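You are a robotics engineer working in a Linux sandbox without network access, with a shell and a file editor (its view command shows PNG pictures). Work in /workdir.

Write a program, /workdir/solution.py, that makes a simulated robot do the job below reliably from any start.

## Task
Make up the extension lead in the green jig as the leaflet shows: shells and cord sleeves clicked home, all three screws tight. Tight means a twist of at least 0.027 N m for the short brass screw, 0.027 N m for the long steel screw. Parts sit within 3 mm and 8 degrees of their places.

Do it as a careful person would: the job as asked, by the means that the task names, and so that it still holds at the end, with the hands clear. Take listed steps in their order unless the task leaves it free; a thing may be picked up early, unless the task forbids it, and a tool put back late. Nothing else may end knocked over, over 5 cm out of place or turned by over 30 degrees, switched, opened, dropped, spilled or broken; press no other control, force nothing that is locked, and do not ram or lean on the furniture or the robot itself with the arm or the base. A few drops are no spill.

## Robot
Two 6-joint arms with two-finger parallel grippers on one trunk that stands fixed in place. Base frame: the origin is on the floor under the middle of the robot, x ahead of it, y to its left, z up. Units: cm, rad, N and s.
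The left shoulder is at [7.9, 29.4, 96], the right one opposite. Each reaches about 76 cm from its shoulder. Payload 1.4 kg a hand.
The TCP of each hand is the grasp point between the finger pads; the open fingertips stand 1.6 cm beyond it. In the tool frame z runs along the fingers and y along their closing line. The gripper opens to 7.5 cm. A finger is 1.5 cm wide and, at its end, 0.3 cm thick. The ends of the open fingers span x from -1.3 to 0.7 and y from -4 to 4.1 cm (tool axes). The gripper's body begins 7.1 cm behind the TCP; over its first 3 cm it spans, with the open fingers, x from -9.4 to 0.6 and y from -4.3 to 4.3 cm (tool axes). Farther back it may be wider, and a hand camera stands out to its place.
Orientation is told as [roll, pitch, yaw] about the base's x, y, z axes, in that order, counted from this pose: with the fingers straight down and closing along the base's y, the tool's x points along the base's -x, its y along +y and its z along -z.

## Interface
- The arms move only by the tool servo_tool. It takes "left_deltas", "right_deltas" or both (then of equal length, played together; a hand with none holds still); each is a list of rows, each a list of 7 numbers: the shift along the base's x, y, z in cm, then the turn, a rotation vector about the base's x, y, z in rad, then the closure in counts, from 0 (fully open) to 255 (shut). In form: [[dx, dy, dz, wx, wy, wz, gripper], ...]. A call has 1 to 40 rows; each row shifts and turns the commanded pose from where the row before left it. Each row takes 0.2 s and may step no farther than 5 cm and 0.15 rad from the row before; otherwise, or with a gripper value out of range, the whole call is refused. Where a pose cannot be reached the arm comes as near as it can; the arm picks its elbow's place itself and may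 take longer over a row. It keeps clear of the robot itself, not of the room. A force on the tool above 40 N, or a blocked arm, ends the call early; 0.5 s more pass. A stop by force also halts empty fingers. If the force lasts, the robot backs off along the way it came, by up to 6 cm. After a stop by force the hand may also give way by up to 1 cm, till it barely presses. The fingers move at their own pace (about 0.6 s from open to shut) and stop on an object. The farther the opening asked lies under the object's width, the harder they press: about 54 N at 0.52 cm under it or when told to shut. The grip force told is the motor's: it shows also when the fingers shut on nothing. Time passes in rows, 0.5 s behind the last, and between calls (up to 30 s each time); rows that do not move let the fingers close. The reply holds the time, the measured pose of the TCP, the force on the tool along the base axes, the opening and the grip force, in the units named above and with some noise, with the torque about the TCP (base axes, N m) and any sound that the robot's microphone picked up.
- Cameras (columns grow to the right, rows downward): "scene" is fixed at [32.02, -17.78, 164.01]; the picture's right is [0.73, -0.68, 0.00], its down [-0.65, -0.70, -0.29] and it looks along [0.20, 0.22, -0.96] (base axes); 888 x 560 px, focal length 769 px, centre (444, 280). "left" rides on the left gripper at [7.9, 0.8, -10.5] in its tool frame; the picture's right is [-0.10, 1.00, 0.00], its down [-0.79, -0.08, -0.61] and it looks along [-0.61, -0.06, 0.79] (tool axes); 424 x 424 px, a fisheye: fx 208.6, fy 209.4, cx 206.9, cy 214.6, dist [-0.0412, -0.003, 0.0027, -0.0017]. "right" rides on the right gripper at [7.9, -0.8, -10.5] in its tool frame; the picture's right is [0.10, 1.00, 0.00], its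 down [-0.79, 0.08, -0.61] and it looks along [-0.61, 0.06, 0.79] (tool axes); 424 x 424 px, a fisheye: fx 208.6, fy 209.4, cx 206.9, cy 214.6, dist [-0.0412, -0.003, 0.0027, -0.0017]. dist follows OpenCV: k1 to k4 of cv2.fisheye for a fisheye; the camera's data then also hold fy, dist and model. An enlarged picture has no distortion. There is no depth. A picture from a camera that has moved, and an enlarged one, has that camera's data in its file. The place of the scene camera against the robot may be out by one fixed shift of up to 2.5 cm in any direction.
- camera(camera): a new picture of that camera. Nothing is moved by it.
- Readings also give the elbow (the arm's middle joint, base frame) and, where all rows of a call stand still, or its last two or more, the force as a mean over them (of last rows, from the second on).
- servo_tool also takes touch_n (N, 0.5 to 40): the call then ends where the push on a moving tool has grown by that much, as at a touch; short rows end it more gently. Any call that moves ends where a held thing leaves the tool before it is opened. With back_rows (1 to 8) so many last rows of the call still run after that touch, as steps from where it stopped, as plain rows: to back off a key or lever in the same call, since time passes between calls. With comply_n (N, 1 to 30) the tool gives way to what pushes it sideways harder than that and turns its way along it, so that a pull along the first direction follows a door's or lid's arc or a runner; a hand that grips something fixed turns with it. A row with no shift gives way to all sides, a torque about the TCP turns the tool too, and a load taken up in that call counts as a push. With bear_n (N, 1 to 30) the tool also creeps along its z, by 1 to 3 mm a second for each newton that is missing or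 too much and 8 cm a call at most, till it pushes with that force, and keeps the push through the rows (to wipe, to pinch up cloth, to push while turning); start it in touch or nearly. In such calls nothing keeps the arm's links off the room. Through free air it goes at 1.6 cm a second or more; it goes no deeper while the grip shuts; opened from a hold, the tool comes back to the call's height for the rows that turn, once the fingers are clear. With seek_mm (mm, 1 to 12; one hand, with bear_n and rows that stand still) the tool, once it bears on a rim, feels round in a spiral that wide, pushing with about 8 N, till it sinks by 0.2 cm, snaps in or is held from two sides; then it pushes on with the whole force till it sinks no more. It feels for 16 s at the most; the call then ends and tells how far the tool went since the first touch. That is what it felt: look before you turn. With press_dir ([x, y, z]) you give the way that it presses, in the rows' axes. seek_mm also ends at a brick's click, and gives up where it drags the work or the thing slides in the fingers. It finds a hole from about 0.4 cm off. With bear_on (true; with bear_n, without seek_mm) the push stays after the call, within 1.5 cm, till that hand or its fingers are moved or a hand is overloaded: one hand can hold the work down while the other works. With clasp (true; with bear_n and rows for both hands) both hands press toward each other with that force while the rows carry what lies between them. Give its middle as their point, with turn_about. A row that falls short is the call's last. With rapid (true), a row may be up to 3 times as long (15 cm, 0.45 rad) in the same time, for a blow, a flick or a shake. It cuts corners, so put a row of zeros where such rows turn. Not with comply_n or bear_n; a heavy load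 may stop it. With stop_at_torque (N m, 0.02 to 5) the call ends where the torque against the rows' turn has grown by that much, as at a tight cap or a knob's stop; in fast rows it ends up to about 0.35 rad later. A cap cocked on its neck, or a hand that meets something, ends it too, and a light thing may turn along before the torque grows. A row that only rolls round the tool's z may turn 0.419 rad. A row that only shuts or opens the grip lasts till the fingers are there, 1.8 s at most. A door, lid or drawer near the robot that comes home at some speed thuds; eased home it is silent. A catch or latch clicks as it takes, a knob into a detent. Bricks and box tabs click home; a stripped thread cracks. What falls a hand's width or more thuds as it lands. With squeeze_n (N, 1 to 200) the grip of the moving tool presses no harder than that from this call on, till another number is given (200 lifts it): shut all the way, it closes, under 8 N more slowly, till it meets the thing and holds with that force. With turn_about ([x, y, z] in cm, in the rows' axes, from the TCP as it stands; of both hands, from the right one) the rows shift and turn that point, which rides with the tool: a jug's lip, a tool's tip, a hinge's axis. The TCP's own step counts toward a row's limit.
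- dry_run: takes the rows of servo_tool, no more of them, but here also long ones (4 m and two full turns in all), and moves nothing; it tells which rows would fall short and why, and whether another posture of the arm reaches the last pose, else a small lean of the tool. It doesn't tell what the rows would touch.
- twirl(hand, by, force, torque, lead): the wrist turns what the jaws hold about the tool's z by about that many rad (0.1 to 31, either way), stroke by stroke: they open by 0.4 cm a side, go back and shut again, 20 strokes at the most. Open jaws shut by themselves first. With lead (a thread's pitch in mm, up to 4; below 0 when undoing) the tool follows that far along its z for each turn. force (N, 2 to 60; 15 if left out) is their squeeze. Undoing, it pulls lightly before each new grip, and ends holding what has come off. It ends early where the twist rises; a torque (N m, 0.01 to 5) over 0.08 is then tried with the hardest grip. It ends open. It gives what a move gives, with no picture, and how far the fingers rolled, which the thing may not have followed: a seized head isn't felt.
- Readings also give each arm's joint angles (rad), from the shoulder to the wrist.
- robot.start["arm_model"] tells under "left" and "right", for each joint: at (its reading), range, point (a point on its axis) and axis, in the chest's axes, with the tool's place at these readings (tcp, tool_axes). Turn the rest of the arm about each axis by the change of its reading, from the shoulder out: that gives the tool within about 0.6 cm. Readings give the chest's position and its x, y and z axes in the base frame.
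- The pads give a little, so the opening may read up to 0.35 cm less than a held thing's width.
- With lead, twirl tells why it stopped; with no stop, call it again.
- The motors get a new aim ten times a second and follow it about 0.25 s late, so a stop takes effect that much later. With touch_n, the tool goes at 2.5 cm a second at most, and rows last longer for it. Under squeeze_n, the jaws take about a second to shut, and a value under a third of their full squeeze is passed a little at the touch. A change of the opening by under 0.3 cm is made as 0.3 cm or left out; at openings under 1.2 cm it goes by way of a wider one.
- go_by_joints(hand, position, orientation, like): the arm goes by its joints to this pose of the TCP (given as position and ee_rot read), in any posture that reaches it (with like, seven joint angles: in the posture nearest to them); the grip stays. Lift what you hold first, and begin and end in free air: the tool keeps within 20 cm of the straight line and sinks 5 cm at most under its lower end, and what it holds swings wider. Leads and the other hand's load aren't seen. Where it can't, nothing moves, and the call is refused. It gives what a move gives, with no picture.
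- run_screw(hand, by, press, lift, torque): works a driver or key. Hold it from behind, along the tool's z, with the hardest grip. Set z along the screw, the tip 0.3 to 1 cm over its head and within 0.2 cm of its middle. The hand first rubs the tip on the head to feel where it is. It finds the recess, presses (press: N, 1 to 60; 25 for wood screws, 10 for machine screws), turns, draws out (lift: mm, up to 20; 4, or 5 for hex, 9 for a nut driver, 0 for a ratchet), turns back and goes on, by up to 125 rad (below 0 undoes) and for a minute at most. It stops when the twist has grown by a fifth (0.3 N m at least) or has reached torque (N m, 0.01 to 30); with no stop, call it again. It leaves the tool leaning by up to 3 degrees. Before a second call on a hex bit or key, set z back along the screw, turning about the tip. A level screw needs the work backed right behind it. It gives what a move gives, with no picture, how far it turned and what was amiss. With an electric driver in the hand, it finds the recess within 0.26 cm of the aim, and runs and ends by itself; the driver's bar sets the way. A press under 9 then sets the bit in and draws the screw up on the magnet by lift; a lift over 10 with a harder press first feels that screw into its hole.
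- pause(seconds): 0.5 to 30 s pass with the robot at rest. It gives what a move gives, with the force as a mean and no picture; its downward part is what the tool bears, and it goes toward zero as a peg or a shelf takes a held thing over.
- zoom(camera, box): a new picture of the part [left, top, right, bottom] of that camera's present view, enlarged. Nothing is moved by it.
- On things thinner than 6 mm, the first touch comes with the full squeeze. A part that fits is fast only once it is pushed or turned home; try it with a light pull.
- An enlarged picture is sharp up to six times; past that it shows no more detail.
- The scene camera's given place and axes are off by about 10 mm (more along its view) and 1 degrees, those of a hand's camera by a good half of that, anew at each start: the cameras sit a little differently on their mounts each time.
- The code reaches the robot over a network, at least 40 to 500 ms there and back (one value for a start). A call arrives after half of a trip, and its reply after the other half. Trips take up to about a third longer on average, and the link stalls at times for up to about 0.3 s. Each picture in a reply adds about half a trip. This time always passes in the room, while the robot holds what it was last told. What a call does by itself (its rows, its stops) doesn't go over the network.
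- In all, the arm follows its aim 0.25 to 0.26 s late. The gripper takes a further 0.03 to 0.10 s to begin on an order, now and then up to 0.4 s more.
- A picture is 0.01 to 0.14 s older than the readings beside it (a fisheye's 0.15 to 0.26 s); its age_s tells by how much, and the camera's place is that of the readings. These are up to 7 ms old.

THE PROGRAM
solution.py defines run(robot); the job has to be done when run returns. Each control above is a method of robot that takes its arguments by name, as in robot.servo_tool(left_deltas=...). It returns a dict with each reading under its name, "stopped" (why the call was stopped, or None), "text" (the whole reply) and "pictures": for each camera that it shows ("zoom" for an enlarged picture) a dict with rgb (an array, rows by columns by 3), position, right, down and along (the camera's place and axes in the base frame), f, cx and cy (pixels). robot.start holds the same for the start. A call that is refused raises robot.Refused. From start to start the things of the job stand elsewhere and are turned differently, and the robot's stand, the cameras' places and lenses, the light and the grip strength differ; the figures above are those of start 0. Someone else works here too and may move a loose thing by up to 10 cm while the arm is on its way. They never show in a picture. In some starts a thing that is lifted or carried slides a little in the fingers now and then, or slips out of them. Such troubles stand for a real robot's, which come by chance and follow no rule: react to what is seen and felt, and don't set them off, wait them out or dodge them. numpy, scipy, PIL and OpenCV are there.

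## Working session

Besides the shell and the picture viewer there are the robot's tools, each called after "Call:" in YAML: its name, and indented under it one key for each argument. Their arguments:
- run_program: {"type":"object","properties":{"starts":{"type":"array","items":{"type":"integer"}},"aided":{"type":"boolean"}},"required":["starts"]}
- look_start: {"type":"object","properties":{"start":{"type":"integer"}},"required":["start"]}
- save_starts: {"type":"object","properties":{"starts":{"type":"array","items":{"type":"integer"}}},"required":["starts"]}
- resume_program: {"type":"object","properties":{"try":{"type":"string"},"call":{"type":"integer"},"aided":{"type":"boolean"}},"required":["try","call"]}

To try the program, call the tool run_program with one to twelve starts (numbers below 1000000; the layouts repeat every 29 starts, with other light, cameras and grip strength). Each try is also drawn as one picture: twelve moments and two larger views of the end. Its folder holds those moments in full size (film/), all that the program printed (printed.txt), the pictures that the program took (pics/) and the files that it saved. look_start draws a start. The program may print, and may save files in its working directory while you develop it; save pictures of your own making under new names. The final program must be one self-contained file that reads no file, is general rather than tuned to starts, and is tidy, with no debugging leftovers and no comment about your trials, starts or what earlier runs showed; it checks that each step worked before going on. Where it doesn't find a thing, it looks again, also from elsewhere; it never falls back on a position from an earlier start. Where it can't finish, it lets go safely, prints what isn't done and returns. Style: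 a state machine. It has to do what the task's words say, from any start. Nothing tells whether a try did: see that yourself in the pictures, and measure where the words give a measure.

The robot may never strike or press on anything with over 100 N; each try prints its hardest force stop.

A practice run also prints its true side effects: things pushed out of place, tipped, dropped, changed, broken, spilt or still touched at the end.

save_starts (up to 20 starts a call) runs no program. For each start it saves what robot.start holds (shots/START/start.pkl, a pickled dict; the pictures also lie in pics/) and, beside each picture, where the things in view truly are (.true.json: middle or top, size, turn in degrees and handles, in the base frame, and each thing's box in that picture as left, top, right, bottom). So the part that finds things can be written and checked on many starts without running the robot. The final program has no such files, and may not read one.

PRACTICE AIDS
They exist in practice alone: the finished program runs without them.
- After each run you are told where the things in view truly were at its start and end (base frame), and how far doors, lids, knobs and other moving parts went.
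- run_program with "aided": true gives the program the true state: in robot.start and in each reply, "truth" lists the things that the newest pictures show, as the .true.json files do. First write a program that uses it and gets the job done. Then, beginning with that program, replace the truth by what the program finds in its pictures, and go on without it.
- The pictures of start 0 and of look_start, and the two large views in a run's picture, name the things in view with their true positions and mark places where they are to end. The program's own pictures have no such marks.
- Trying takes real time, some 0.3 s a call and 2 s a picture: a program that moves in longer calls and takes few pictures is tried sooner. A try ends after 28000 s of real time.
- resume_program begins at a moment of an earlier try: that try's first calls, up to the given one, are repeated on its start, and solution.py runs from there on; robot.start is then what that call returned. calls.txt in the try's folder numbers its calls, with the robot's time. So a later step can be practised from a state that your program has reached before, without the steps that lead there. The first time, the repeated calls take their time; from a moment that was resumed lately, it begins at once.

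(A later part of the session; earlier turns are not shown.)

```bash
cd /workdir; cat src/search.py src/handling.py src/grips.py
```

```text
from cell import *

# ---------------------------------------------------------------- getting to know the work place

SEEKING = ((0.55, 0.5, 1.3, 1.1), (0.3, 0.5, 1.3, 1.1), (0.8, 0.5, 1.3, 1.1), (0.55, 0.2, 1.4, 1.1), (0.55, 0.7, 1.0, 1.0),
           (0.1, 0.3, 1.3, 1.0), (0.9, 0.3, 1.3, 1.0))
TILE, TILE_RADIUS = 8.0, 7.3
TILES = np.array([(x, y, 0) for x in np.arange(-52, 29, TILE) for y in np.arange(-10, 15, TILE)])


class Finder(Cell):
    def register(self, arm):
        """Calibrate the hand's camera and find the board with it."""
        if not any(self.calibrate_camera(arm) for _ in range(2)):
            arm.camera.T = arm.told_mount
            arm.camera.doubt((0.3, 0.3, 0.5, 0.008, 0.008, 0.008), anew=True)
        for turn, *rest in SEEKING:
            arm.follow([np.array([-SIDES[arm.side] * turn - 0.1 * (arm.side == "left"), *rest, 0, 0])])
            if self.find_board(arm):
                return
        raise Stuck("the %s camera does not find the jig" % arm.side)

    def learn_arm(self, arm, points):
        """Look at places on the board from several sides, so that the filter learns the arm's offsets."""
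        rays = []
        for point in np.array(points, float):
            far = not rays
            _, T = self.vantage(arm, point, 26 if far else 21, rays)
            if T is not None:
                self.go(arm, T)
                rays.append(unit(point - arm.camera.world[:3, 3]))
                self.look(arm, point, 13 if far else 9, search=True)

    def still(self, arm, point, radius):
        """A picture that keeps its place when the hand moves on, with what of the hands could stand in its way."""
        shot = arm.picture(point, radius)
        shot.camera.attach(None)
        shot.camera.doubt((0.06, 0.06, 0.08, 0.002, 0.002, 0.002))
        shot.wood = arm.wood
        shot.hands = [Body(b.world, b.solid) for b in self.screens if b not in self.things]
        return shot

    def scan(self, tiles):
        """A picture from above of each of these places."""
        shots, left = [], list(tiles)
        while left:
            first = min(left, key=lambda tile: tile[0])
            middle = np.mean([tile for tile in left if np.abs(tile - first).max() < 2.1 * TILE and tile[0] < first[0] + 1.1 * TILE], axis=0)
            views = [(*self.vantage(arm, point, distance, above=0.5), arm) for arm in self.arms.values() if arm.held is None
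                     for point, distance in ((middle, 29), (first, 24))]
            views = [(cost + k % 2, T, arm) for k, (cost, T, arm) in enumerate(views) if T is not None]
            if not views:
                left = [tile for tile in left if tile is not first]
                continue
            _, T, arm = min(views, key=lambda view: view[0])
            arm.grip(OPEN)
            self.go(arm, T)
            self.look(arm, np.clip(middle, (-27, -4, 0), (27, 4, 0)), 14)
            eye, rest = arm.camera.world[:3, 3], []
            hands = [(b.world, b.solid) for b in arm.fingers + self.other(arm).bodies]
            for tile in left:
                p = unit(apply(inv(arm.camera.world), tile))
                good = p[2] > 0.78 and unit(eye - tile)[2] > 0.8 and self.visible(eye, tile + box(-4.5, 4.5, -4.5, 4.5, 0, 0), hands) == 1
                if good or tile is first:
                    shots.append((tile, self.still(arm, tile, TILE_RADIUS)))
                else:
                    rest.append(tile)
            left = rest
        return shots
from search import *

# ---------------------------------------------------------------- taking parts up and putting them down

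HOVER, SQUEEZE, PUSHES = 2.2, 15, (6, 11, 15, 18, 21, 24, 27, 30)
PICK_DROPS = (0, 0.04, 0.08)


class Hold:
    """An arm with a grip on a part: the hand's pose, how far it stays too high, the opening to come and go with, the cost."""

    def __init__(self, arm, grip, T, drop, opening, cost):
        self.arm, self.grip, self.T, self.drop, self.opening, self.cost = arm, grip, T, drop, opening, cost


def fits(width, grip):
    """Whether fingers that have shut to that width can have the part between them."""
    return max(grip.width - 0.4, 0.35 * grip.width) < width < grip.width + 0.2


def sideways(T):
    return T[2, 2] > -0.39


def way_out(T):
    """Upward, but along the faces of the fingers; backward for a hand that comes from the side."""
    return -T[:3, 2] if sideways(T) else unit(UP - T[2, 1] * T[:3, 1])


def backed(T, distance):
    return shift(*distance * way_out(T)) @ T


def strain(arm, *poses):
    """A cost for coming near the arm's limits at these poses; infinite beyond them."""
    cost = 0.0
    for T in poses:
        q = arm.joints_for(T)
        if slack(q) < 0.04 or q[2] < 0.42:
            return np.inf
        cost = max(cost, 0.4 / np.sin(min(q[2] - FORE_BEND, 1.5)) - 0.4 + 3 * max(0, 0.12 - slack(q)))
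    return cost


class Handling(Finder):
    def hold(self, arm, part, P, grip, drops=(0,)):
        """The Hold for this grip on the part if it were at P (or so little above it), or None."""
        if grip.T[:3, 2] @ P[2, :3] > -0.4 or strain(arm, P @ grip.T, raised(P @ grip.T, HOVER)) == np.inf:
            return None
        things = self.obstacles(part)
        for drop in drops:
            T = raised(P @ grip.T, drop)
            if gap(arm.solids(T, grip.width), things, 0.1) < 0.05:
                continue
            beside = things + [Body(raised(P, drop), part.solid)]
            rooms = []
            for margin in (0.55, 0.35, 0.22):
                room = 0.25
                for height in (0.2, 0.9, 1.8):
                    room = room > 0.04 and gap(arm.solids(backed(T, height), grip.width + 2 * margin), beside, room)
                if room > 0.04 and gap(arm.solids(T, grip.width + 2 * margin)[:2], beside, 0.1) > 0.02:
                    rooms.append((4 * max(0, 0.2 - room) + 0.55 - margin, margin))
                    if room >= 0.2:
                        break
            if rooms:
                cost, margin = min(rooms)
                return Hold(arm, grip, T, drop, grip.width + 2 * margin, cost + strain(arm, T, raised(T, HOVER)) + 1.5 * (drop - drops[0]))
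        return None

    def sight(self, arms, part, radius=None, also=(), point=None, search=False):
        """Look from one or both hands at a part that should be about where it is known to be, and place it better."""
        point, radius = part.middle if point is None else point, radius or part.solid.radius + 1.5
        shots, cov = [(arm, arm.picture(point, radius)) for arm in arms], part.cov
        holder = next((arm for arm in self.arms.values() if arm.held is part), None)
        for attempt, search in enumerate((search, True)):
            fit = self.fit(shots, [part, *also], search)
            if attempt == 0 and fit.lengths(self.jig)[1] > 250 and fit.share(self.jig) < 0.28:
                fit.undo()
                self.find_jig(arms[-1])
                fit = self.fit(shots, [part, *also], search)
            if len(shots) > 1 and fit.share(None, shots[1][1]) < 0.35:
                fit.undo()
                shots = shots[:1]
                fit = self.fit(shots, [part, *also], search)
            if fit.share() > 0.33 and fit.evidence(part) > (4 if holder is None else -1.5):
                self.accept(fit)
                return fit
            fit.undo()
            if holder is None:
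                part.doubt((0.4, 0.4, 0.1, 0.03, 0.03, 0.15), pose(None, part.middle))
            else:
                part.doubt((0.3, 0.02, 0.3, 0.02, 0.2, 0.02), holder.T @ shift(0, 0, 1))
        part.cov = cov
        raise Lost("the %s is not where it was" % part.kind)

    def eyes(self, arm, part, P, T):
        """The hands that watch the part at P while this hand is at T."""
        points = apply(P, part.solid.outline[::len(part.solid.outline) // 40])
        return [arm] + [self.other(arm)] * self.post_spotter(arm, apply(P, part.solid.middle), T, points)

    def grasp(self, part, hold, squeeze):
        """Shut the fingers on a part; tells the hands that watch it, and by what motion the hand missed its grip."""
        arm, grip = hold.arm, hold.grip
        arm.grip(hold.opening)
        self.go(arm, backed(part.world @ grip.T, HOVER))
        eyes = self.eyes(arm, part, part.world, part.world @ grip.T)
        arm.settle(backed(part.world @ grip.T, HOVER - 0.4), within=(0.25, 0.25, 0.3), angle=0.03)
        part.doubt((0.06, 0.06, 0.02, 0.01, 0.01, 0.02), pose(None, part.middle))
        self.sight(eyes, part)
        arm.settle(backed(part.world @ grip.T, 0.8), within=(0.1, 0.1, 0.15), angle=0.02)
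        self.sight(eyes, part)
        T = raised(part.world @ grip.T, hold.drop)
        touches = gap(arm.solids(raised(T, -0.12), hold.opening), self.obstacles(part), 0.1) < 0.02
        if sideways(T):
            arm.settle(T, within=0.07, angle=0.025)
        else:
            arm.lower(raised(T, -0.15 * touches))
        off = twist(inv(part.world @ grip.T) @ arm.T)
        arm.grip(0, squeeze)
        self.note("shut", off, arm.width, grip.width, arm.grip_force)
        if not fits(arm.width, grip):
            arm.grip(hold.opening)
            arm.rise(HOVER, way=way_out(arm.T))
            raise Lost("the fingers missed the %s" % part.kind)
        return eyes, off

    def pick(self, part, hold, squeeze=SQUEEZE, lift=3.0):
        arm, grip = hold.arm, hold.grip
        eyes, off = self.grasp(part, hold, squeeze)
        arm.take_over(part, grip, off, (0.07, 0.03, 0.07, 0.03, 0.03, 0.015))
        arm.rise(lift)
        if grip.width > 0.8:
            self.sight(eyes, part)

    def let_go(self, arm, opening, onto=None):
        part, arm.held = arm.held, None
        part.attach(onto)
        arm.grip(opening)
        arm.rise(HOVER, way=way_out(arm.T))
        part.doubt((0.1, 0.1, 0.15, 0.04, 0.04, 0.04), pose(None, part.middle), anew=True)

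    def put(self, hold, onto, seat, mouth, tries=4):
        """Lower the held part onto its seat on another body; it begins to enter at the mouth's height above it."""
        arm = hold.arm
        part, drop = arm.held, hold.drop

        def aim(height):
            return raised(onto.world @ seat, height) @ inv(part.T)

        def point():
            return apply(part.T, np.r_[part.solid.middle[:2], part.solid.low[2]])

        self.go(arm, aim(mouth + 1.2))
        eyes = self.eyes(arm, part, raised(onto.world @ seat, mouth), aim(mouth))
        arm.settle(aim(mouth + 0.7), point(), within=(0.25, 0.25, 0.25), angle=0.03)
        self.sight(eyes, part, also=[onto])
        for _ in range(tries):
            arm.settle(aim(mouth + 0.2), point(), within=(0.06, 0.06, 0.1))
            self.sight(eyes, part, also=[onto])
            arm.settle(aim(mouth + 0.1), point(), within=(0.05, 0.05, 0.15))
            arm.set_on(aim(drop + 0.1), point())
            self.note("put", arm.miss(aim(drop), point()), arm.force)
            if arm.miss(aim(drop), point())[0][2] > -0.65:
                break
            arm.rise(0.6, point())
            part.doubt((0.02, 0.01, 0.02, 0.01, 0.04, 0.01), arm.T @ shift(0, 0, 1))
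            self.jog_jig()
        else:
            raise Stuck("the %s does not go in" % part.kind)
        self.let_go(arm, hold.opening, onto)
        self.jog_jig()
        part.T = seat
        self.sight(eyes, part, also=[onto])
        self.note("seat", part.kind, twist(inv(seat) @ part.T))

    def withdraw(self, arm):
        """Draw a hand back from the other hand, or up from whatever it is near."""
        other = self.other(arm)
        solids = arm.solids(arm.T, loaded=True)
        if arm.held is None and gap(solids, other.bodies + [other.held] * (other.held is not None), 1.5) < 1.5:
            arm.glide(shift(*-4.0 * arm.T[:3, 2]), step=0.4)
        elif gap(solids, self.obstacles(), 1.5) < 1.5:
            arm.rise(HOVER, way=way_out(arm.T) if arm.held is None else UP)
        self.make_room(arm)

    def fingertip(self, spot, turns, fits_at):
        """The cost, and the arm, its pose and its fingertip's point, for touching a spot with the shut hand in one of the turns."""
        def judge(item):
            cost, arm, T, point = item
            room = fits_at(arm, T)
            return room > 0.03 and (cost + 4 * (0.2 - room), (arm, T, point))

        options = []
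        for arm, yaw, pitch in product(self.arms.values(), turns, np.radians([0, -12, 12, -24, 24])):
            R, point = rz(yaw) @ DOWN @ ry(pitch), pad_point(pitch, 0.03)
            T = pose(R, spot - R @ point)
            cost = strain(arm, T, raised(T, HOVER)) + 3 * (pitch - 0.1) ** 2
            if cost < np.inf:
                q = arm.joints_for(T)
                yielding = np.abs(jacobian(arm.side, q, apply(forward(arm.side, q), point))[2] / STIFFNESS).max()
                cost += 0.1 * np.abs(q - arm.q).sum() + max(0, 0.35 - slack(q)) + 5 * max(0, yielding - 0.6)
                options.append((cost, (cost, arm, T, point)))
        return cheapest(options, judge)

    def come_over(self, arm, T, point, part, also=()):
        """Bring the shut fingers just over their pose T by a part, looking at it; tells T as it is then known."""
        beside = apply(inv(part.world), apply(T, point))
        arm.grip(0, SQUEEZE)
        self.go(arm, raised(T, 1.6))
        for height, within in ((1.2, 0.25), (0.6, 0.07)):
            arm.settle(raised(T, height), point, within=(within, within, 0.3), angle=0.03)
            self.sight([arm], part, also=also)
            T = shift(*apply(part.world, beside) - apply(T, point)) @ T
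        return T

    def press(self, part, spot, snaps):
        """Press on a spot of a part (its own axes), harder and harder, till it has that many snaps home."""
        things = self.obstacles()
        best = self.fingertip(apply(part.world, spot), np.radians(np.arange(0, 360, 30)),
                              lambda arm, T: gap(arm.solids(raised(T, 0.25), 0.0), things, 0.2))[1]
        if best is None:
            raise Stuck("no fingertip gets at the place to be pressed")
        (arm, T, point), before, led = best, part.T, np.zeros(6)
        T, heard = self.come_over(arm, T, point, part, [part.parent]), arm.clicks - part.snaps
        if np.linalg.norm((part.T - before)[:2, 3]) > 0.25:
            raise Lost("the %s has been moved" % part.kind)
        arm.lower(raised(T, -0.1), point, 0.1)
        for force in PUSHES:
            step = arm.give(-force * UP, point) - led
            stopped = arm.lead(step, 4, 2)
            led = 0 * led if stopped else led + step
            self.note("press", force, arm.force, apply(arm.T, point))
            if stopped or arm.clicks - heard >= snaps:
                break
        arm.lead(-led, 6)
        self.jog_jig()
        arm.rise(HOVER)
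        part.snaps = max(0, arm.clicks - heard)
        part.doubt((0.05, 0.05, 0.2, 0.04, 0.04, 0.02), pose(None, part.middle), anew=True)
        self.sight([arm], part, also=[part.parent])
from arm import *

# ---------------------------------------------------------------- ways to hold each part

FINGER_OUTLINE = np.array([(EDGE_X, -1.0), (EDGE_X, 1.46), (0.54, TIP_Z), (-0.45, TIP_Z), (-0.95, 1.08)])
PITCHES, STEEP = np.radians([0, -12, 12, -24, 24, -34, 34]), np.radians([-24, -32, -40, -46])


def pad_point(pitch, depth):
    """The middle of the finger's pad (tool axes) at that height over the finger's lowest corner."""
    down, side = np.array([-np.sin(pitch), np.cos(pitch)]), np.array([np.cos(pitch), np.sin(pitch)])
    rim = np.vstack([np.linspace(a, b, 40) for a, b in zip(FINGER_OUTLINE[:-1], FINGER_OUTLINE[1:])])
    level = (rim @ down).max() - depth
    under = rim[rim @ down >= level] @ side
    x, z = level * down + (under.min() + under.max()) / 2 * side
    return np.array([x, 0, z])


def pinches(middles, half, across, downs, depth, cost=0.0, pitches=PITCHES, rolls=(0,), flips=(1, -1)):
    """Grips on a block-shaped place of a part; the fingers reach that deep past the face they come in by."""
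    axes = {"x": np.eye(3)[0], "y": np.eye(3)[1], "z": np.eye(3)[2]}
    width = 2 * np.dot(half, axes[across])
    for middle, name, flip, roll, pitch in product(middles, downs.split(), flips, np.radians(rolls), pitches):
        y, z = flip * axes[across], axes[name[1]] * (1 if name[0] == "+" else -1)
        reach = max(depth, 0.3 + width / 2 * abs(np.sin(roll))) if roll else depth
        point = middle + z * (0.55 * reach - abs(np.dot(half, z)))
        R = np.c_[np.cross(y, z), y, z] @ rx(roll) @ ry(pitch)
        yield Grip(pose(R, point - R @ pad_point(pitch, 0.45 * reach)), width, cost + 1.5 * (pitch - 0.1) ** 2 + 9 * abs(roll))


def shell_grips(xs, half, depth):
    middles = [(x, 0, half[2]) for x in xs]
    return [*pinches(middles, half, "y", "-z", depth, rolls=(0, -4, 4, -8, 8, -13, 13)), *pinches(middles, half, "y", "+z", depth, 0.5),
            *pinches(middles, half, "z", "-y +y", 0.9, 0.5)]


def screw_grips(shank, depth):
    head, half, wide = [(0, 0, -0.13)], (0.27, 0.27, 0.13), np.radians([0, -12, 12, -24, 24, -36, 34, -48])
    return [*pinches(head, half, "y", "-z", depth, 0, wide, flips=(1,)), *pinches([(0, 0, -0.17)], half, "y", "-x", 0.46, 0, np.radians([-36, -42])),
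            *pinches([(0, 0, -shank)], (0.145, 0.145, 0.4), "y", "-x", 0.26), *pinches(head, half, "y", "-x", 0.46, 0.5)]


def prong_grips():
    pin, block = [(-0.35, 0, 0.15), (-0.6, 0, 0.15)], [(1.0, 0, 0.0)]
    return [*pinches(pin, (0.6, 0.2, 0.2), "y", "-z +z", 0.34), *pinches(block, (0.35, 0.25, 0.35), "y", "-z +z", 0.52, 0.3),
            *pinches(block, (0.35, 0.25, 0.35), "z", "-y +y", 0.38, 0.3), *pinches(pin, (0.6, 0.2, 0.2), "z", "-y +y", 0.34, 0.4)]


def rail_grips():
    clips, half = [(x, 0, 0.0) for x in (0, -2.8, 2.8)], (0.4, 0.21, 0.555)
    grips = [*pinches(clips, half, "y", "-z +z", 0.4), *pinches(clips, half, "z", "-y +y", 0.33)]
    for grip in grips:
        grip.cost += 0.15 * abs(grip.T[0, 3])
    return grips


def sleeve_grips():
    half = (0.6, 0.44, 0.45)
    return [*pinches([(0.55, 0, 0)], half, "y", "-z", 0.62), *pinches([(0.9, 0, 0)], half, "y", "-z", 0.62, 0.6),
            *pinches([(1.25, 0, 0)], half, "y", "+z", 0.62, 0.5),
            *pinches([(1.25, 0, 0)], half, "z", "-y +y", 0.62, 0.5)]


GRIPS = {
    "cream lower shell": [*shell_grips((0, -2.4, 2.4), (0.6, 1.83, 0.45), 0.62),
                          *pinches([(x, 0, 0.45) for x in BLOCK_SCREWS], (0.38, 0.38, 0.45), "x", "-z", 0.5, 0.5, STEEP)],
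    "cream upper shell": shell_grips((0, -2.4, 2.4), (0.6, 1.85, 0.565), 0.75),
    "white lower shell": [*shell_grips((-0.55, -0.25), (0.6, 1.37, 0.34), 0.48),
                          *pinches([(PLUG_SCREW, 0, 0.34)], (0.38, 0.38, 0.34), "x", "-z", 0.38, 0.5, STEEP)],
    "white upper shell": shell_grips((-0.55, -0.25), (0.6, 1.37, 0.34), 0.5),
    "black sleeve": sleeve_grips(), "white sleeve": sleeve_grips(), "prong": prong_grips(), "rail": rail_grips(),
    "steel screw": screw_grips(1.45, 0.42), "brass screw": screw_grips(1.17, 0.38),
    "jig": [*pinches([(x, BLOCK_Y, 2.3) for x in (4.1, -4.1)], (0.2, 2.3, 0.5), "y", "-z", 0.85)],
}


def shun(kind, failed):
    """Make the grips dearer that are like one that has failed."""
    for grip in GRIPS.get(kind, ()):
        if any(np.linalg.norm(twist(inv(S @ grip.T) @ failed.T) * (1, 1, 1, 3, 3, 3)) < 0.6 for S in likenesses(kind)):
            grip.cost += 0.5


# The screwdriver is fetched by its neck from the side, and worked on the roll joint's axis, deep between the fingers.
SIDEWAYS = ry(-1.22) @ DOWN @ rz(np.pi)
FETCHING_GRIP = Grip(pose(SIDEWAYS, (0, 0, 7.4) - SIDEWAYS @ (-0.1, 0, 0.8)), 1.9)
WORKING_GRIP = Grip(pose(DOWN, (0, 0, 13.4) - DOWN @ (-TCP_OFFSET, 0, -5.4)), 1.66)
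```

```bash
cd /workdir; cat src/plan.py src/passing.py
```

```text
from passing import *

# ---------------------------------------------------------------- choosing grips and ways

MAP_CORNER, MAP_CELL = np.array([-60.0, -22.0]), 0.2
PASS_COST, STAGE_COST = 0.8, 1.6


class Goal:
    """The seats of a part on another body, the height above them at which it enters, and those at which it may be let go."""

    def __init__(self, onto, seats, mouth, drops):
        self.onto, self.seats, self.mouth, self.drops = onto, seats, mouth, np.arange(drops[0], drops[1] + 0.01, 0.1)


def reach(arm, P, grip):
    """What a grip on a part at P costs at the least."""
    return np.inf if grip.T[:3, 2] @ P[2, :3] > -0.4 else strain(arm, P @ grip.T, raised(P @ grip.T, HOVER))


class Planner(Passing):
    def heights(self, *but):
        """A function that tells the height of the highest known thing at each point."""
        grid = np.full((220, 500), TABLE_Z, np.float32)
        pieces = [apply(b.world, piece) for b in self.obstacles(self.room, *but) for piece in b.solid.pieces]
        for corners in sorted(pieces, key=lambda c: c[:, 2].max()):
            outline = cv2.convexHull(np.round((corners[:, :2] - MAP_CORNER) / MAP_CELL).astype(np.int32))
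            cv2.fillConvexPoly(grid, outline, float(corners[:, 2].max()))

        def height(points):
            cells = np.clip(np.round((np.asarray(points)[..., :2] - MAP_CORNER) / MAP_CELL).astype(int), 0, (499, 219))
            return grid[cells[..., 1], cells[..., 0]]
        return height

    def stages(self, part, R):
        """Poses, each with a cost, in which the part could lie, resting like that, free and level on the board or the jig."""
        height, rest = self.heights(part), lying(part.kind, R)
        half = apply(rest, part.solid.corners).max(0)[:2]
        grid = np.array(list(product(*(np.linspace(-1, 1, int(4 * h) + 8) for h in half), [0])))
        spots = np.array(list(product(np.arange(-29, 4.1, 0.5), np.arange(-9, 6.1, 0.5), [0])))
        spots[:, 2] = height(spots)
        spots = spots[(np.abs(spots[:, 2]) < 0.1) | (np.abs(spots[:, 2] - JIG_SEAT) < 0.1)]

        def levels(size, yaw):
            return height(spots[:, None] + (grid * np.r_[size, 0]) @ rz(yaw).T) - spots[:, 2:]

        poses = []
        for yaw in np.radians(np.arange(0, 180, 30)):
            around = [levels(half + margin, yaw) for margin in (0.3, 0.7, 1.1, 1.5)]
            room = sum((level.max(1) < 0.05) * (0.5 + 0.5 * (level.min(1) > -0.05)) for level in around)
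            room *= np.abs(levels(np.maximum(0.7 * half, np.minimum(half + 0.6, 1.2)), yaw)).max(1) < 0.05
            cost, taken = 0.3 * (4 - room) + 0.2 * (spots[:, 2] < 1), []
            for k in np.argsort(cost)[:np.count_nonzero(room)]:
                if room[k] and len(taken) < 5 and all(np.linalg.norm(spots[k] - spot) > 6 for spot in taken):
                    taken.append(spots[k])
                    poses += [(cost[k], pose(rz(yaw + turn), spots[k]) @ rest) for turn in (0, np.pi)]
        return poses

    def set_down(self, arm):
        """Lay the held part on a free place, however it lies between the fingers."""
        part, options = arm.held, []
        places = sorted(self.stages(part, rests(part.kind)[0]), key=lambda place: place[0])[:40:2]
        for (cost, P), yaw, pitch in product(places, np.radians(np.arange(0, 360, 45)), PITCHES):
            T = pose(rz(yaw) @ DOWN @ ry(pitch))
            corners = [apply(*pair) for pair in ((T @ part.T, part.solid.corners), (T, FINGERS[1].corners))]
            middle, ground = apply(T @ part.T, part.solid.middle), apply(P, part.solid.corners)[:, 2].min()
            lowest = np.vstack(corners)[:, 2].min()
            T = shift(*(apply(P, part.solid.middle) - middle)[:2], ground + 0.2 - lowest) @ T
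            options.append((cost + middle[2] - lowest, T))

        def judge(item):
            cost, T = item
            cost += strain(arm, T, raised(T, HOVER))
            return cost < np.inf and gap(arm.solids(T, arm.width + 1.2, True), self.obstacles(), 0.1) >= 0.1 and (cost, T)

        T = cheapest([(option[0], option) for option in options], judge)[1]
        if T is None:
            raise Stuck("there is no place for the %s" % part.kind)
        self.go(arm, raised(T, HOVER))
        arm.set_on(T, within=0.25)
        self.let_go(arm, arm.width + 1.2)

    def cramp(self, part):
        """A cost for what stands round a part, and for there being no hold on it."""
        height, corners = self.heights(part), apply(part.world, part.solid.outline[::len(part.solid.outline) // 30])
        around = np.array([rz(k * np.pi / 4)[0] * margin for k in range(8) for margin in (0.3, 0.6, 0.9, 1.2)])
        held = any(self.hold(arm, part, part.world, grip, PICK_DROPS[-1:]) for arm, grip in product(self.arms.values(), GRIPS[part.kind]))
        return 6 * np.mean(height(corners[:, None] + around) > corners[:, 2].min() + 0.15) + 1.5 * (not held)

    def shove(self, part, loose):
        """Push a part, or a loose one beside it, along the ground till there is more room round it; tells which it pushed."""
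        def judge(item):
            cost, body, way, steps = item
            things, points = self.obstacles(body), apply(body.world, body.solid.outline)

            def fits_at(arm, T):
                room = min(gap(arm.solids(raised(T, z), 0.0), things + [body], 0.2) for z in (0.15, 0.8))
                return room > 0.03 and min(room, *(gap(arm.solids(step @ T, 0.0), things, 0.2) for step in steps[2::2]))

            back = np.r_[body.middle[:2], height(body.middle) + 0.06] + way * ((points - body.middle) @ way).min()
            turns = np.arctan2(way[1], way[0]) + np.radians([90, 180, 270])
            for aside, behind in product((0, 0.3, -0.3, 0.55, -0.55), (0.55, 0.9)):
                extra, how = self.fingertip(back + aside * np.cross(UP, way) - behind * way, turns, fits_at)
                if how is not None:
                    return cost + 0.3 * extra + 0.5 * abs(aside), (body, way * (steps[-1][:3, 3] @ way + behind - 0.3), *how)
            return None

        options, height = [], self.heights(*loose)
        for body in (b for b in loose if b is part or gap([(part.world, part.solid)], [b], 1.0) < 1.0):
            start, things = body.T, self.obstacles(body)
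            along = start[:3, 2] if "screw" in body.kind else start[:3, 0]
            for turn, length in product(np.arange(8) * np.pi / 4, (1.5, 2.7, 4.2)):
                way = rz(turn) @ unit(along * (1, 1, 0))
                steps = [shift(*t * way + 0.12 * UP) for t in np.arange(0, length + 0.1, 0.3)]
                rooms = [gap([(step @ start, body.solid)], things, 0.1) for step in steps]
                track = body.middle + np.outer(np.arange(0, length + 0.8, 0.3), way)
                if min(rooms) > rooms[0] - 0.03 and np.ptp(height(track)) < 0.1 and track[-1, 1] > min(TABLE_EDGE + 1, track[0, 1]):
                    body.T = shift(*length * way) @ start
                    cost = self.cramp(part) + 0.08 * length + 0.3 * abs(np.sin(2 * turn))
                    options.append((cost, (cost, body, way, steps)))
                    body.T = start
        best = cheapest(options, judge, patience=3)[1]
        if best is None:
            raise Stuck("the fingers cannot get at the %s" % part.kind)
        body, way, arm, T, point = best
        self.note("shove", body.kind, way, arm.side, T[:3, 0], T[:3, 2])
        T = self.come_over(arm, T, point, body)
        arm.set_on(raised(T, -0.1), point)
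        T = shift(*(T - arm.T)[:2, 3], 0) @ arm.T
        for share in np.linspace(0, 1, int(np.linalg.norm(way) / 0.5) + 2)[1:]:
            arm.settle(shift(*share * way) @ T, point, within=(0.15, 0.15, 0.1), angle=0.04, tries=2)
        arm.nudge(-0.4 * unit(way))
        arm.rise(HOVER)
        body.T = shift(*way / 2) @ body.T
        return body


class Route:
    """Finds the cheapest way for a part to its goal: with one grip, from hand to hand, or by laying it down between."""

    def __init__(self, cell, part, goal):
        self.cell, self.part, self.goal = cell, part, goal
        self.pairs = list(product(cell.arms.values(), GRIPS[part.kind]))
        self.finish, self.passing, self.least, self.stages = map(cache, (self.finish, self.passing, self.least, self.stages))

    def least(self, arm, grip):
        return min(reach(arm, self.goal.onto.world @ seat, grip) for seat in self.goal.seats)

    def bound(self, arm, grip):
        return min(self.least(arm, grip), PASS_COST + 0.5)

    def finish(self, arm, grip):
        """The cost, and the Hold and the seat, for seating the part with this grip."""
        def judge(seat):
            hold = self.cell.hold(arm, self.part, self.goal.onto.world @ seat, grip, self.goal.drops)
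            return hold and (hold.cost, (hold, seat))

        return cheapest([(reach(arm, self.goal.onto.world @ seat, grip), seat) for seat in self.goal.seats], judge)

    def passing(self, giver, give, need=0.4):
        """The cost and the Meeting for passing the part to a grip with which the other hand can seat it."""
        taker = self.cell.other(giver)

        def judge(item):
            grip, S = item
            cost = PASS_COST + grip.cost + self.finish(taker, grip)[0]
            meeting = cost < np.inf and self.cell.meeting(self.part, giver, give, Grip(S @ grip.T, grip.width), need)
            return meeting and (cost + meeting.cost, meeting)

        options = [(PASS_COST + 0.5 + grip.cost + self.least(taker, grip) + 0.5 * abs((S @ grip.T)[:3, 2] @ give.T[:3, 2]), (grip, S))
                   for grip, S in product(GRIPS[self.part.kind], likenesses(self.part.kind))]
        return cheapest(options, judge)

    def onward(self, arm, grip):
        cost = self.finish(arm, grip)[0]
        return cost if cost < PASS_COST + 1 else min(cost, self.passing(arm, grip)[0])

    def taking(self, P):
        """The cost and the Hold for taking the part at P, so that it need not be laid down again."""
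        def judge(pair):
            hold = self.cell.hold(pair[0], self.part, P, pair[1], PICK_DROPS)
            return hold and (hold.cost + pair[1].cost + self.onward(*pair), hold)

        options = [(grip.cost + reach(arm, P, grip), (arm, grip)) for arm, grip in self.pairs]
        return cheapest([(cost + self.bound(*pair), pair) for cost, pair in options if cost < np.inf], judge)

    def stages(self, k):
        """Places where the part could lie in its k-th way, each with a lower bound of what it costs from there."""
        found = []
        for cost, P in self.cell.stages(self.part, rests(self.part.kind)[k]):
            options = [(grip.cost + reach(arm, P, grip), (arm, grip)) for arm, grip in self.pairs if grip.cost < 1.2]
            options = [(own + self.bound(*pair), (own, pair)) for own, pair in options if own < np.inf]
            found.append((cost, cheapest(options, lambda item: (item[0] + self.onward(*item[1]), item))[0], P))
        return found

    def laying(self, arm, grip, limit=np.inf):
        """The cost, and the Hold and the part's pose, for laying it down from this grip where it can be taken better."""
        def judge(item):
            cost, P, S = item
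            hold = self.cell.hold(arm, self.part, P @ S, grip, np.arange(0, 0.7, 0.1))
            return hold and (STAGE_COST + cost + hold.cost + self.taking(P)[0], (hold, P @ S))

        options = []
        for k, R in enumerate(rests(self.part.kind)):
            S = min(likenesses(self.part.kind), key=lambda S: (R @ S[:3, :3] @ grip.T[:3, 2])[2])
            if (R @ S[:3, :3] @ grip.T[:3, 2])[2] < -0.5:
                options += [(STAGE_COST + cost + ahead + reach(arm, P @ S, grip), (cost, P, S)) for cost, ahead, P in self.stages(k)]
        return cheapest(options, judge, limit, 3)

    def first_hold(self):
        """The cost, and the Hold with which to take the part where it lies (or None)."""
        P = self.part.world
        cost, best = self.taking(P)
        if cost > STAGE_COST + 0.8:
            for arm in self.cell.arms.values():
                options = sorted(((grip.cost + reach(arm, P, grip), grip) for grip in GRIPS[self.part.kind]), key=lambda o: o[0])
                holds = filter(None, (self.cell.hold(arm, self.part, P, grip, PICK_DROPS) for bound, grip in options if bound < np.inf))
                for hold in islice(holds, 3):
                    own = hold.cost + hold.grip.cost
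                    cost, best = min((cost, best), (own + self.laying(arm, hold.grip, cost - own)[0], hold), key=lambda o: o[0])
        self.cell.note("route", self.part.kind, cost)
        return cost, best

    def next_step(self, arm):
        """What to do with the held part: ("SEAT", (Hold, seat)), ("PASS", Meeting) or ("LAY", (Hold, pose))."""
        present, meant = arm.present_grip(), arm.meant_grip
        near = np.linalg.norm(twist(inv(meant.T) @ present.T) * (1, 1, 1, 2, 2, 2)) < 0.25
        for grip in [meant, present][::1 if near else -1]:
            steps = [("SEAT", *self.finish(arm, grip))]
            if steps[0][1] > PASS_COST + 1.5:
                steps.append(("PASS", *self.passing(arm, grip, 0.4 if grip is meant else 0.15)))
                steps.append(("LAY", *self.laying(arm, grip, min(step[1] for step in steps) - 0.7)))
            name, cost, how = min(steps, key=lambda step: step[1])
            self.cell.note("step", name, cost, near)
            if cost < np.inf:
                return name, how
        raise Stuck("the %s cannot be taken on as it is held" % self.part.kind)
from handling import *

# ---------------------------------------------------------------- passing a part from hand to hand

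STANDOFF = 4.5


class Meeting:
    """The taking hand's grip, the part's pose in the air, the play that each hand opens by, and the cost."""

    def __init__(self, grip, P, play, cost):
        self.grip, self.P, self.play, self.cost = grip, P, play, cost


def drawn_back(T, distance):
    return T @ shift(0, 0, -distance)


class Passing(Handling):
    def rendezvous(self, part, hands, wide=None):
        """The cost and the pose of the part in the air before the robot, for two hands at given poses on it."""
        across = unit(hands["right"][:3, 2] - hands["left"][:3, 2])
        frame = np.c_[across, np.linalg.svd([across])[2][1:].T]
        frame[:, 2] *= np.linalg.det(frame)
        middle = (hands["left"][:3, 3] + hands["right"][:3, 3]) / 2
        robot = self.arms["right"].base[:3, 3]
        options = []
        for z, yaw, tilt, spin in product((10, 16), (0, -0.5, 0.5), (0, -0.5, 0.5), np.radians(np.arange(0, 360, 24))):
            R = rz(np.pi + yaw) @ ry(tilt) @ rx(spin) @ frame.T
            P, cost = pose(R, (robot[0], min(-6, robot[1] + 43), z) - R @ middle), 0.0
            for side, T in hands.items():
                T = P @ T
                q = self.arms[side].joints_for(T) if T[2, 2] < 0.1 and cost < np.inf else None
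                cost += np.inf if slack(q) < 0.12 else 0.5 * (1 + T[2, 2]) ** 2 + 2 * max(0, 0.45 - slack(q)) + max(0, 1.2 - q[2])
            if cost < np.inf:
                options.append((cost, (cost, P)))

        def judge(item):
            cost, P = item
            things = self.obstacles(part)
            poses = [(self.arms[side], drawn_back(P @ T, back)) for side, T in hands.items() for back in (0, STANDOFF)]
            if any(slack(arm.joints_for(T)) < 0.05 or gap(arm.solids(T, OPEN) + [(P, part.solid)], things, 2) < 2 for arm, T in poses):
                return None
            room = apart(*(arm.balls(arm.joints_for(T), OPEN if arm is wide else 3.0) for arm, T in poses[::2]))
            return room > self.berth - 2.5 and (cost + 0.3 * max(0, 3 - room), P)

        return cheapest(options, judge)

    def inspect(self, arm):
        """Show the held part to the other hand's camera from the side, to learn how it lies between the fingers."""
        part, other = arm.held, self.other(arm)
        point = (apply(part.T, part.solid.middle) + (0, 0, 1)) / 2
        aim = unit(other.camera.T[:3, :3] @ (0, -0.32, 1))
        level = ry(np.arctan2(-aim[0], aim[2]))
        options = []
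        for facing, spin in product((1, -1), np.radians([0, 60, 120, 180, 240, 300])):
            R = rx(facing * 1.3) @ rz(spin) @ level
            T = pose(R, point - (17 + part.solid.radius) * R @ aim - R @ other.camera.T[:3, 3])
            if gap(other.solids(T, OPEN), [Body(*pair) for pair in arm.solids(np.eye(4), loaded=True)], 2.5) >= 2.5:
                options.append((abs(T[2, 2]), T))

        def judge(T):
            cost, P = self.rendezvous(part, {arm.side: inv(part.T), other.side: inv(part.T) @ T}, other)
            return P is not None and (cost, (P @ inv(part.T), T))

        best = cheapest(options, judge)[1]
        if best is None:
            raise Stuck("the %s cannot be shown to the other hand" % part.kind)
        held, T = best
        other.grip(OPEN)
        self.go(arm, held)
        self.travel(other, other.joints_for(held @ T))
        part.doubt((0.1, 0.01, 0.1, 0.02, 0.15, 0.01), arm.T @ shift(0, 0, TIP_Z - 0.3))
        for turn in (0, 0.6):
            if turn:
                arm.follow([arm.q + (0, 0, 0, 0, 0, -turn * np.sign(arm.q[5]))])
            arm.loosen()
            self.sight([other], part, part.solid.radius + 2.2, point=apply(arm.T, point), search=True)

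    def room_between(self, part, holder, held, mover, grip, play, need):
        """The room that a hand has to come to its grip on a part, or leave it, beside the hand that holds it."""
        there = [Body(*pair) for pair in holder.solids(held.T, held.width)]
        room = 0.8
        for back in (0, 1, 2.2, STANDOFF):
            solids = mover.solids(drawn_back(grip.T, back), grip.width + 2 * play)
            room = gap(solids, there, room)
            if room < need or gap(solids[:2], [Body(np.eye(4), part.solid)], 0.2) < 0.15:
                return 0.0
        return room

    def meeting(self, part, giver, give, take, need=0.12):
        """Where the giver, with its grip, can pass the part to the other hand's grip; or None."""
        taker = self.other(giver)
        if np.linalg.norm(take.T[:3, 2] - give.T[:3, 2]) < 0.6 or np.linalg.norm((take.T - give.T)[:3] @ (0, 0, 1.1, 1)) < 1:
            return None
        rooms = []
        for play in (0.55, 0.35):
            room = self.room_between(part, giver, give, taker, take, play, need)
            rooms.append((room and min(room, self.room_between(part, taker, take, giver, give, play, need)), play))
        room, play = max(rooms, key=lambda r: r[0] + 0.3 * r[1] * (r[0] > 0))
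        if room == 0:
            return None
        cost, P = self.rendezvous(part, {giver.side: give.T, taker.side: take.T})
        tips = apply(take.T, box(-0.4, 0.5, -take.width / 2 - play, take.width / 2 + play, 0, 1))
        eye = (give.T @ giver.camera.T)[:3, 3]
        blind = 1 - self.visible(eye, tips, giver.solids(give.T, give.width)[:2])
        return None if P is None else Meeting(take, P, play, 0.4 * cost + 2 * (0.8 - room) + 0.55 - play + 0.6 * blind)

    def hand_over(self, giver, meeting, squeeze=SQUEEZE):
        part, taker, give, take = giver.held, self.other(giver), giver.present_grip(), meeting.grip
        taker.grip(take.width + 2 * meeting.play)
        self.go(giver, meeting.P @ inv(part.T))
        self.travel(taker, taker.joints_for(drawn_back(part.world @ take.T, STANDOFF)))
        for arm in (giver, taker):
            arm.loosen()
        for back, within in ((STANDOFF, 0.5), (2.0, 0.15), (0.9, 0.08)):
            taker.settle(drawn_back(part.world @ take.T, back), within=within, angle=0.03)
            between_hands = (apply(giver.T, (0, 0, 1)) + apply(taker.T, (0, 0, 1))) / 2
            self.sight([taker, giver], part, 2.6 + back / 2 + 0.3 * part.solid.radius, point=between_hands, search=back == STANDOFF)
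        taker.settle(part.world @ take.T, within=0.06, angle=0.025)
        off = twist(inv(part.world @ take.T) @ taker.T)
        taker.grip(0, squeeze)
        self.note("taken", off, taker.width, take.width, taker.grip_force)
        if not fits(taker.width, take):
            taker.grip(take.width + 2 * meeting.play)
            raise Stuck("the %s hand missed the %s" % (taker.side, part.kind))
        giver.grip(give.width + 2 * meeting.play)
        giver.held = None
        taker.take_over(part, take, off, (0.07, 0.03, 0.07, 0.04, 0.06, 0.015))
        giver.glide(shift(*-STANDOFF * giver.T[:3, 2]), step=0.4)
```

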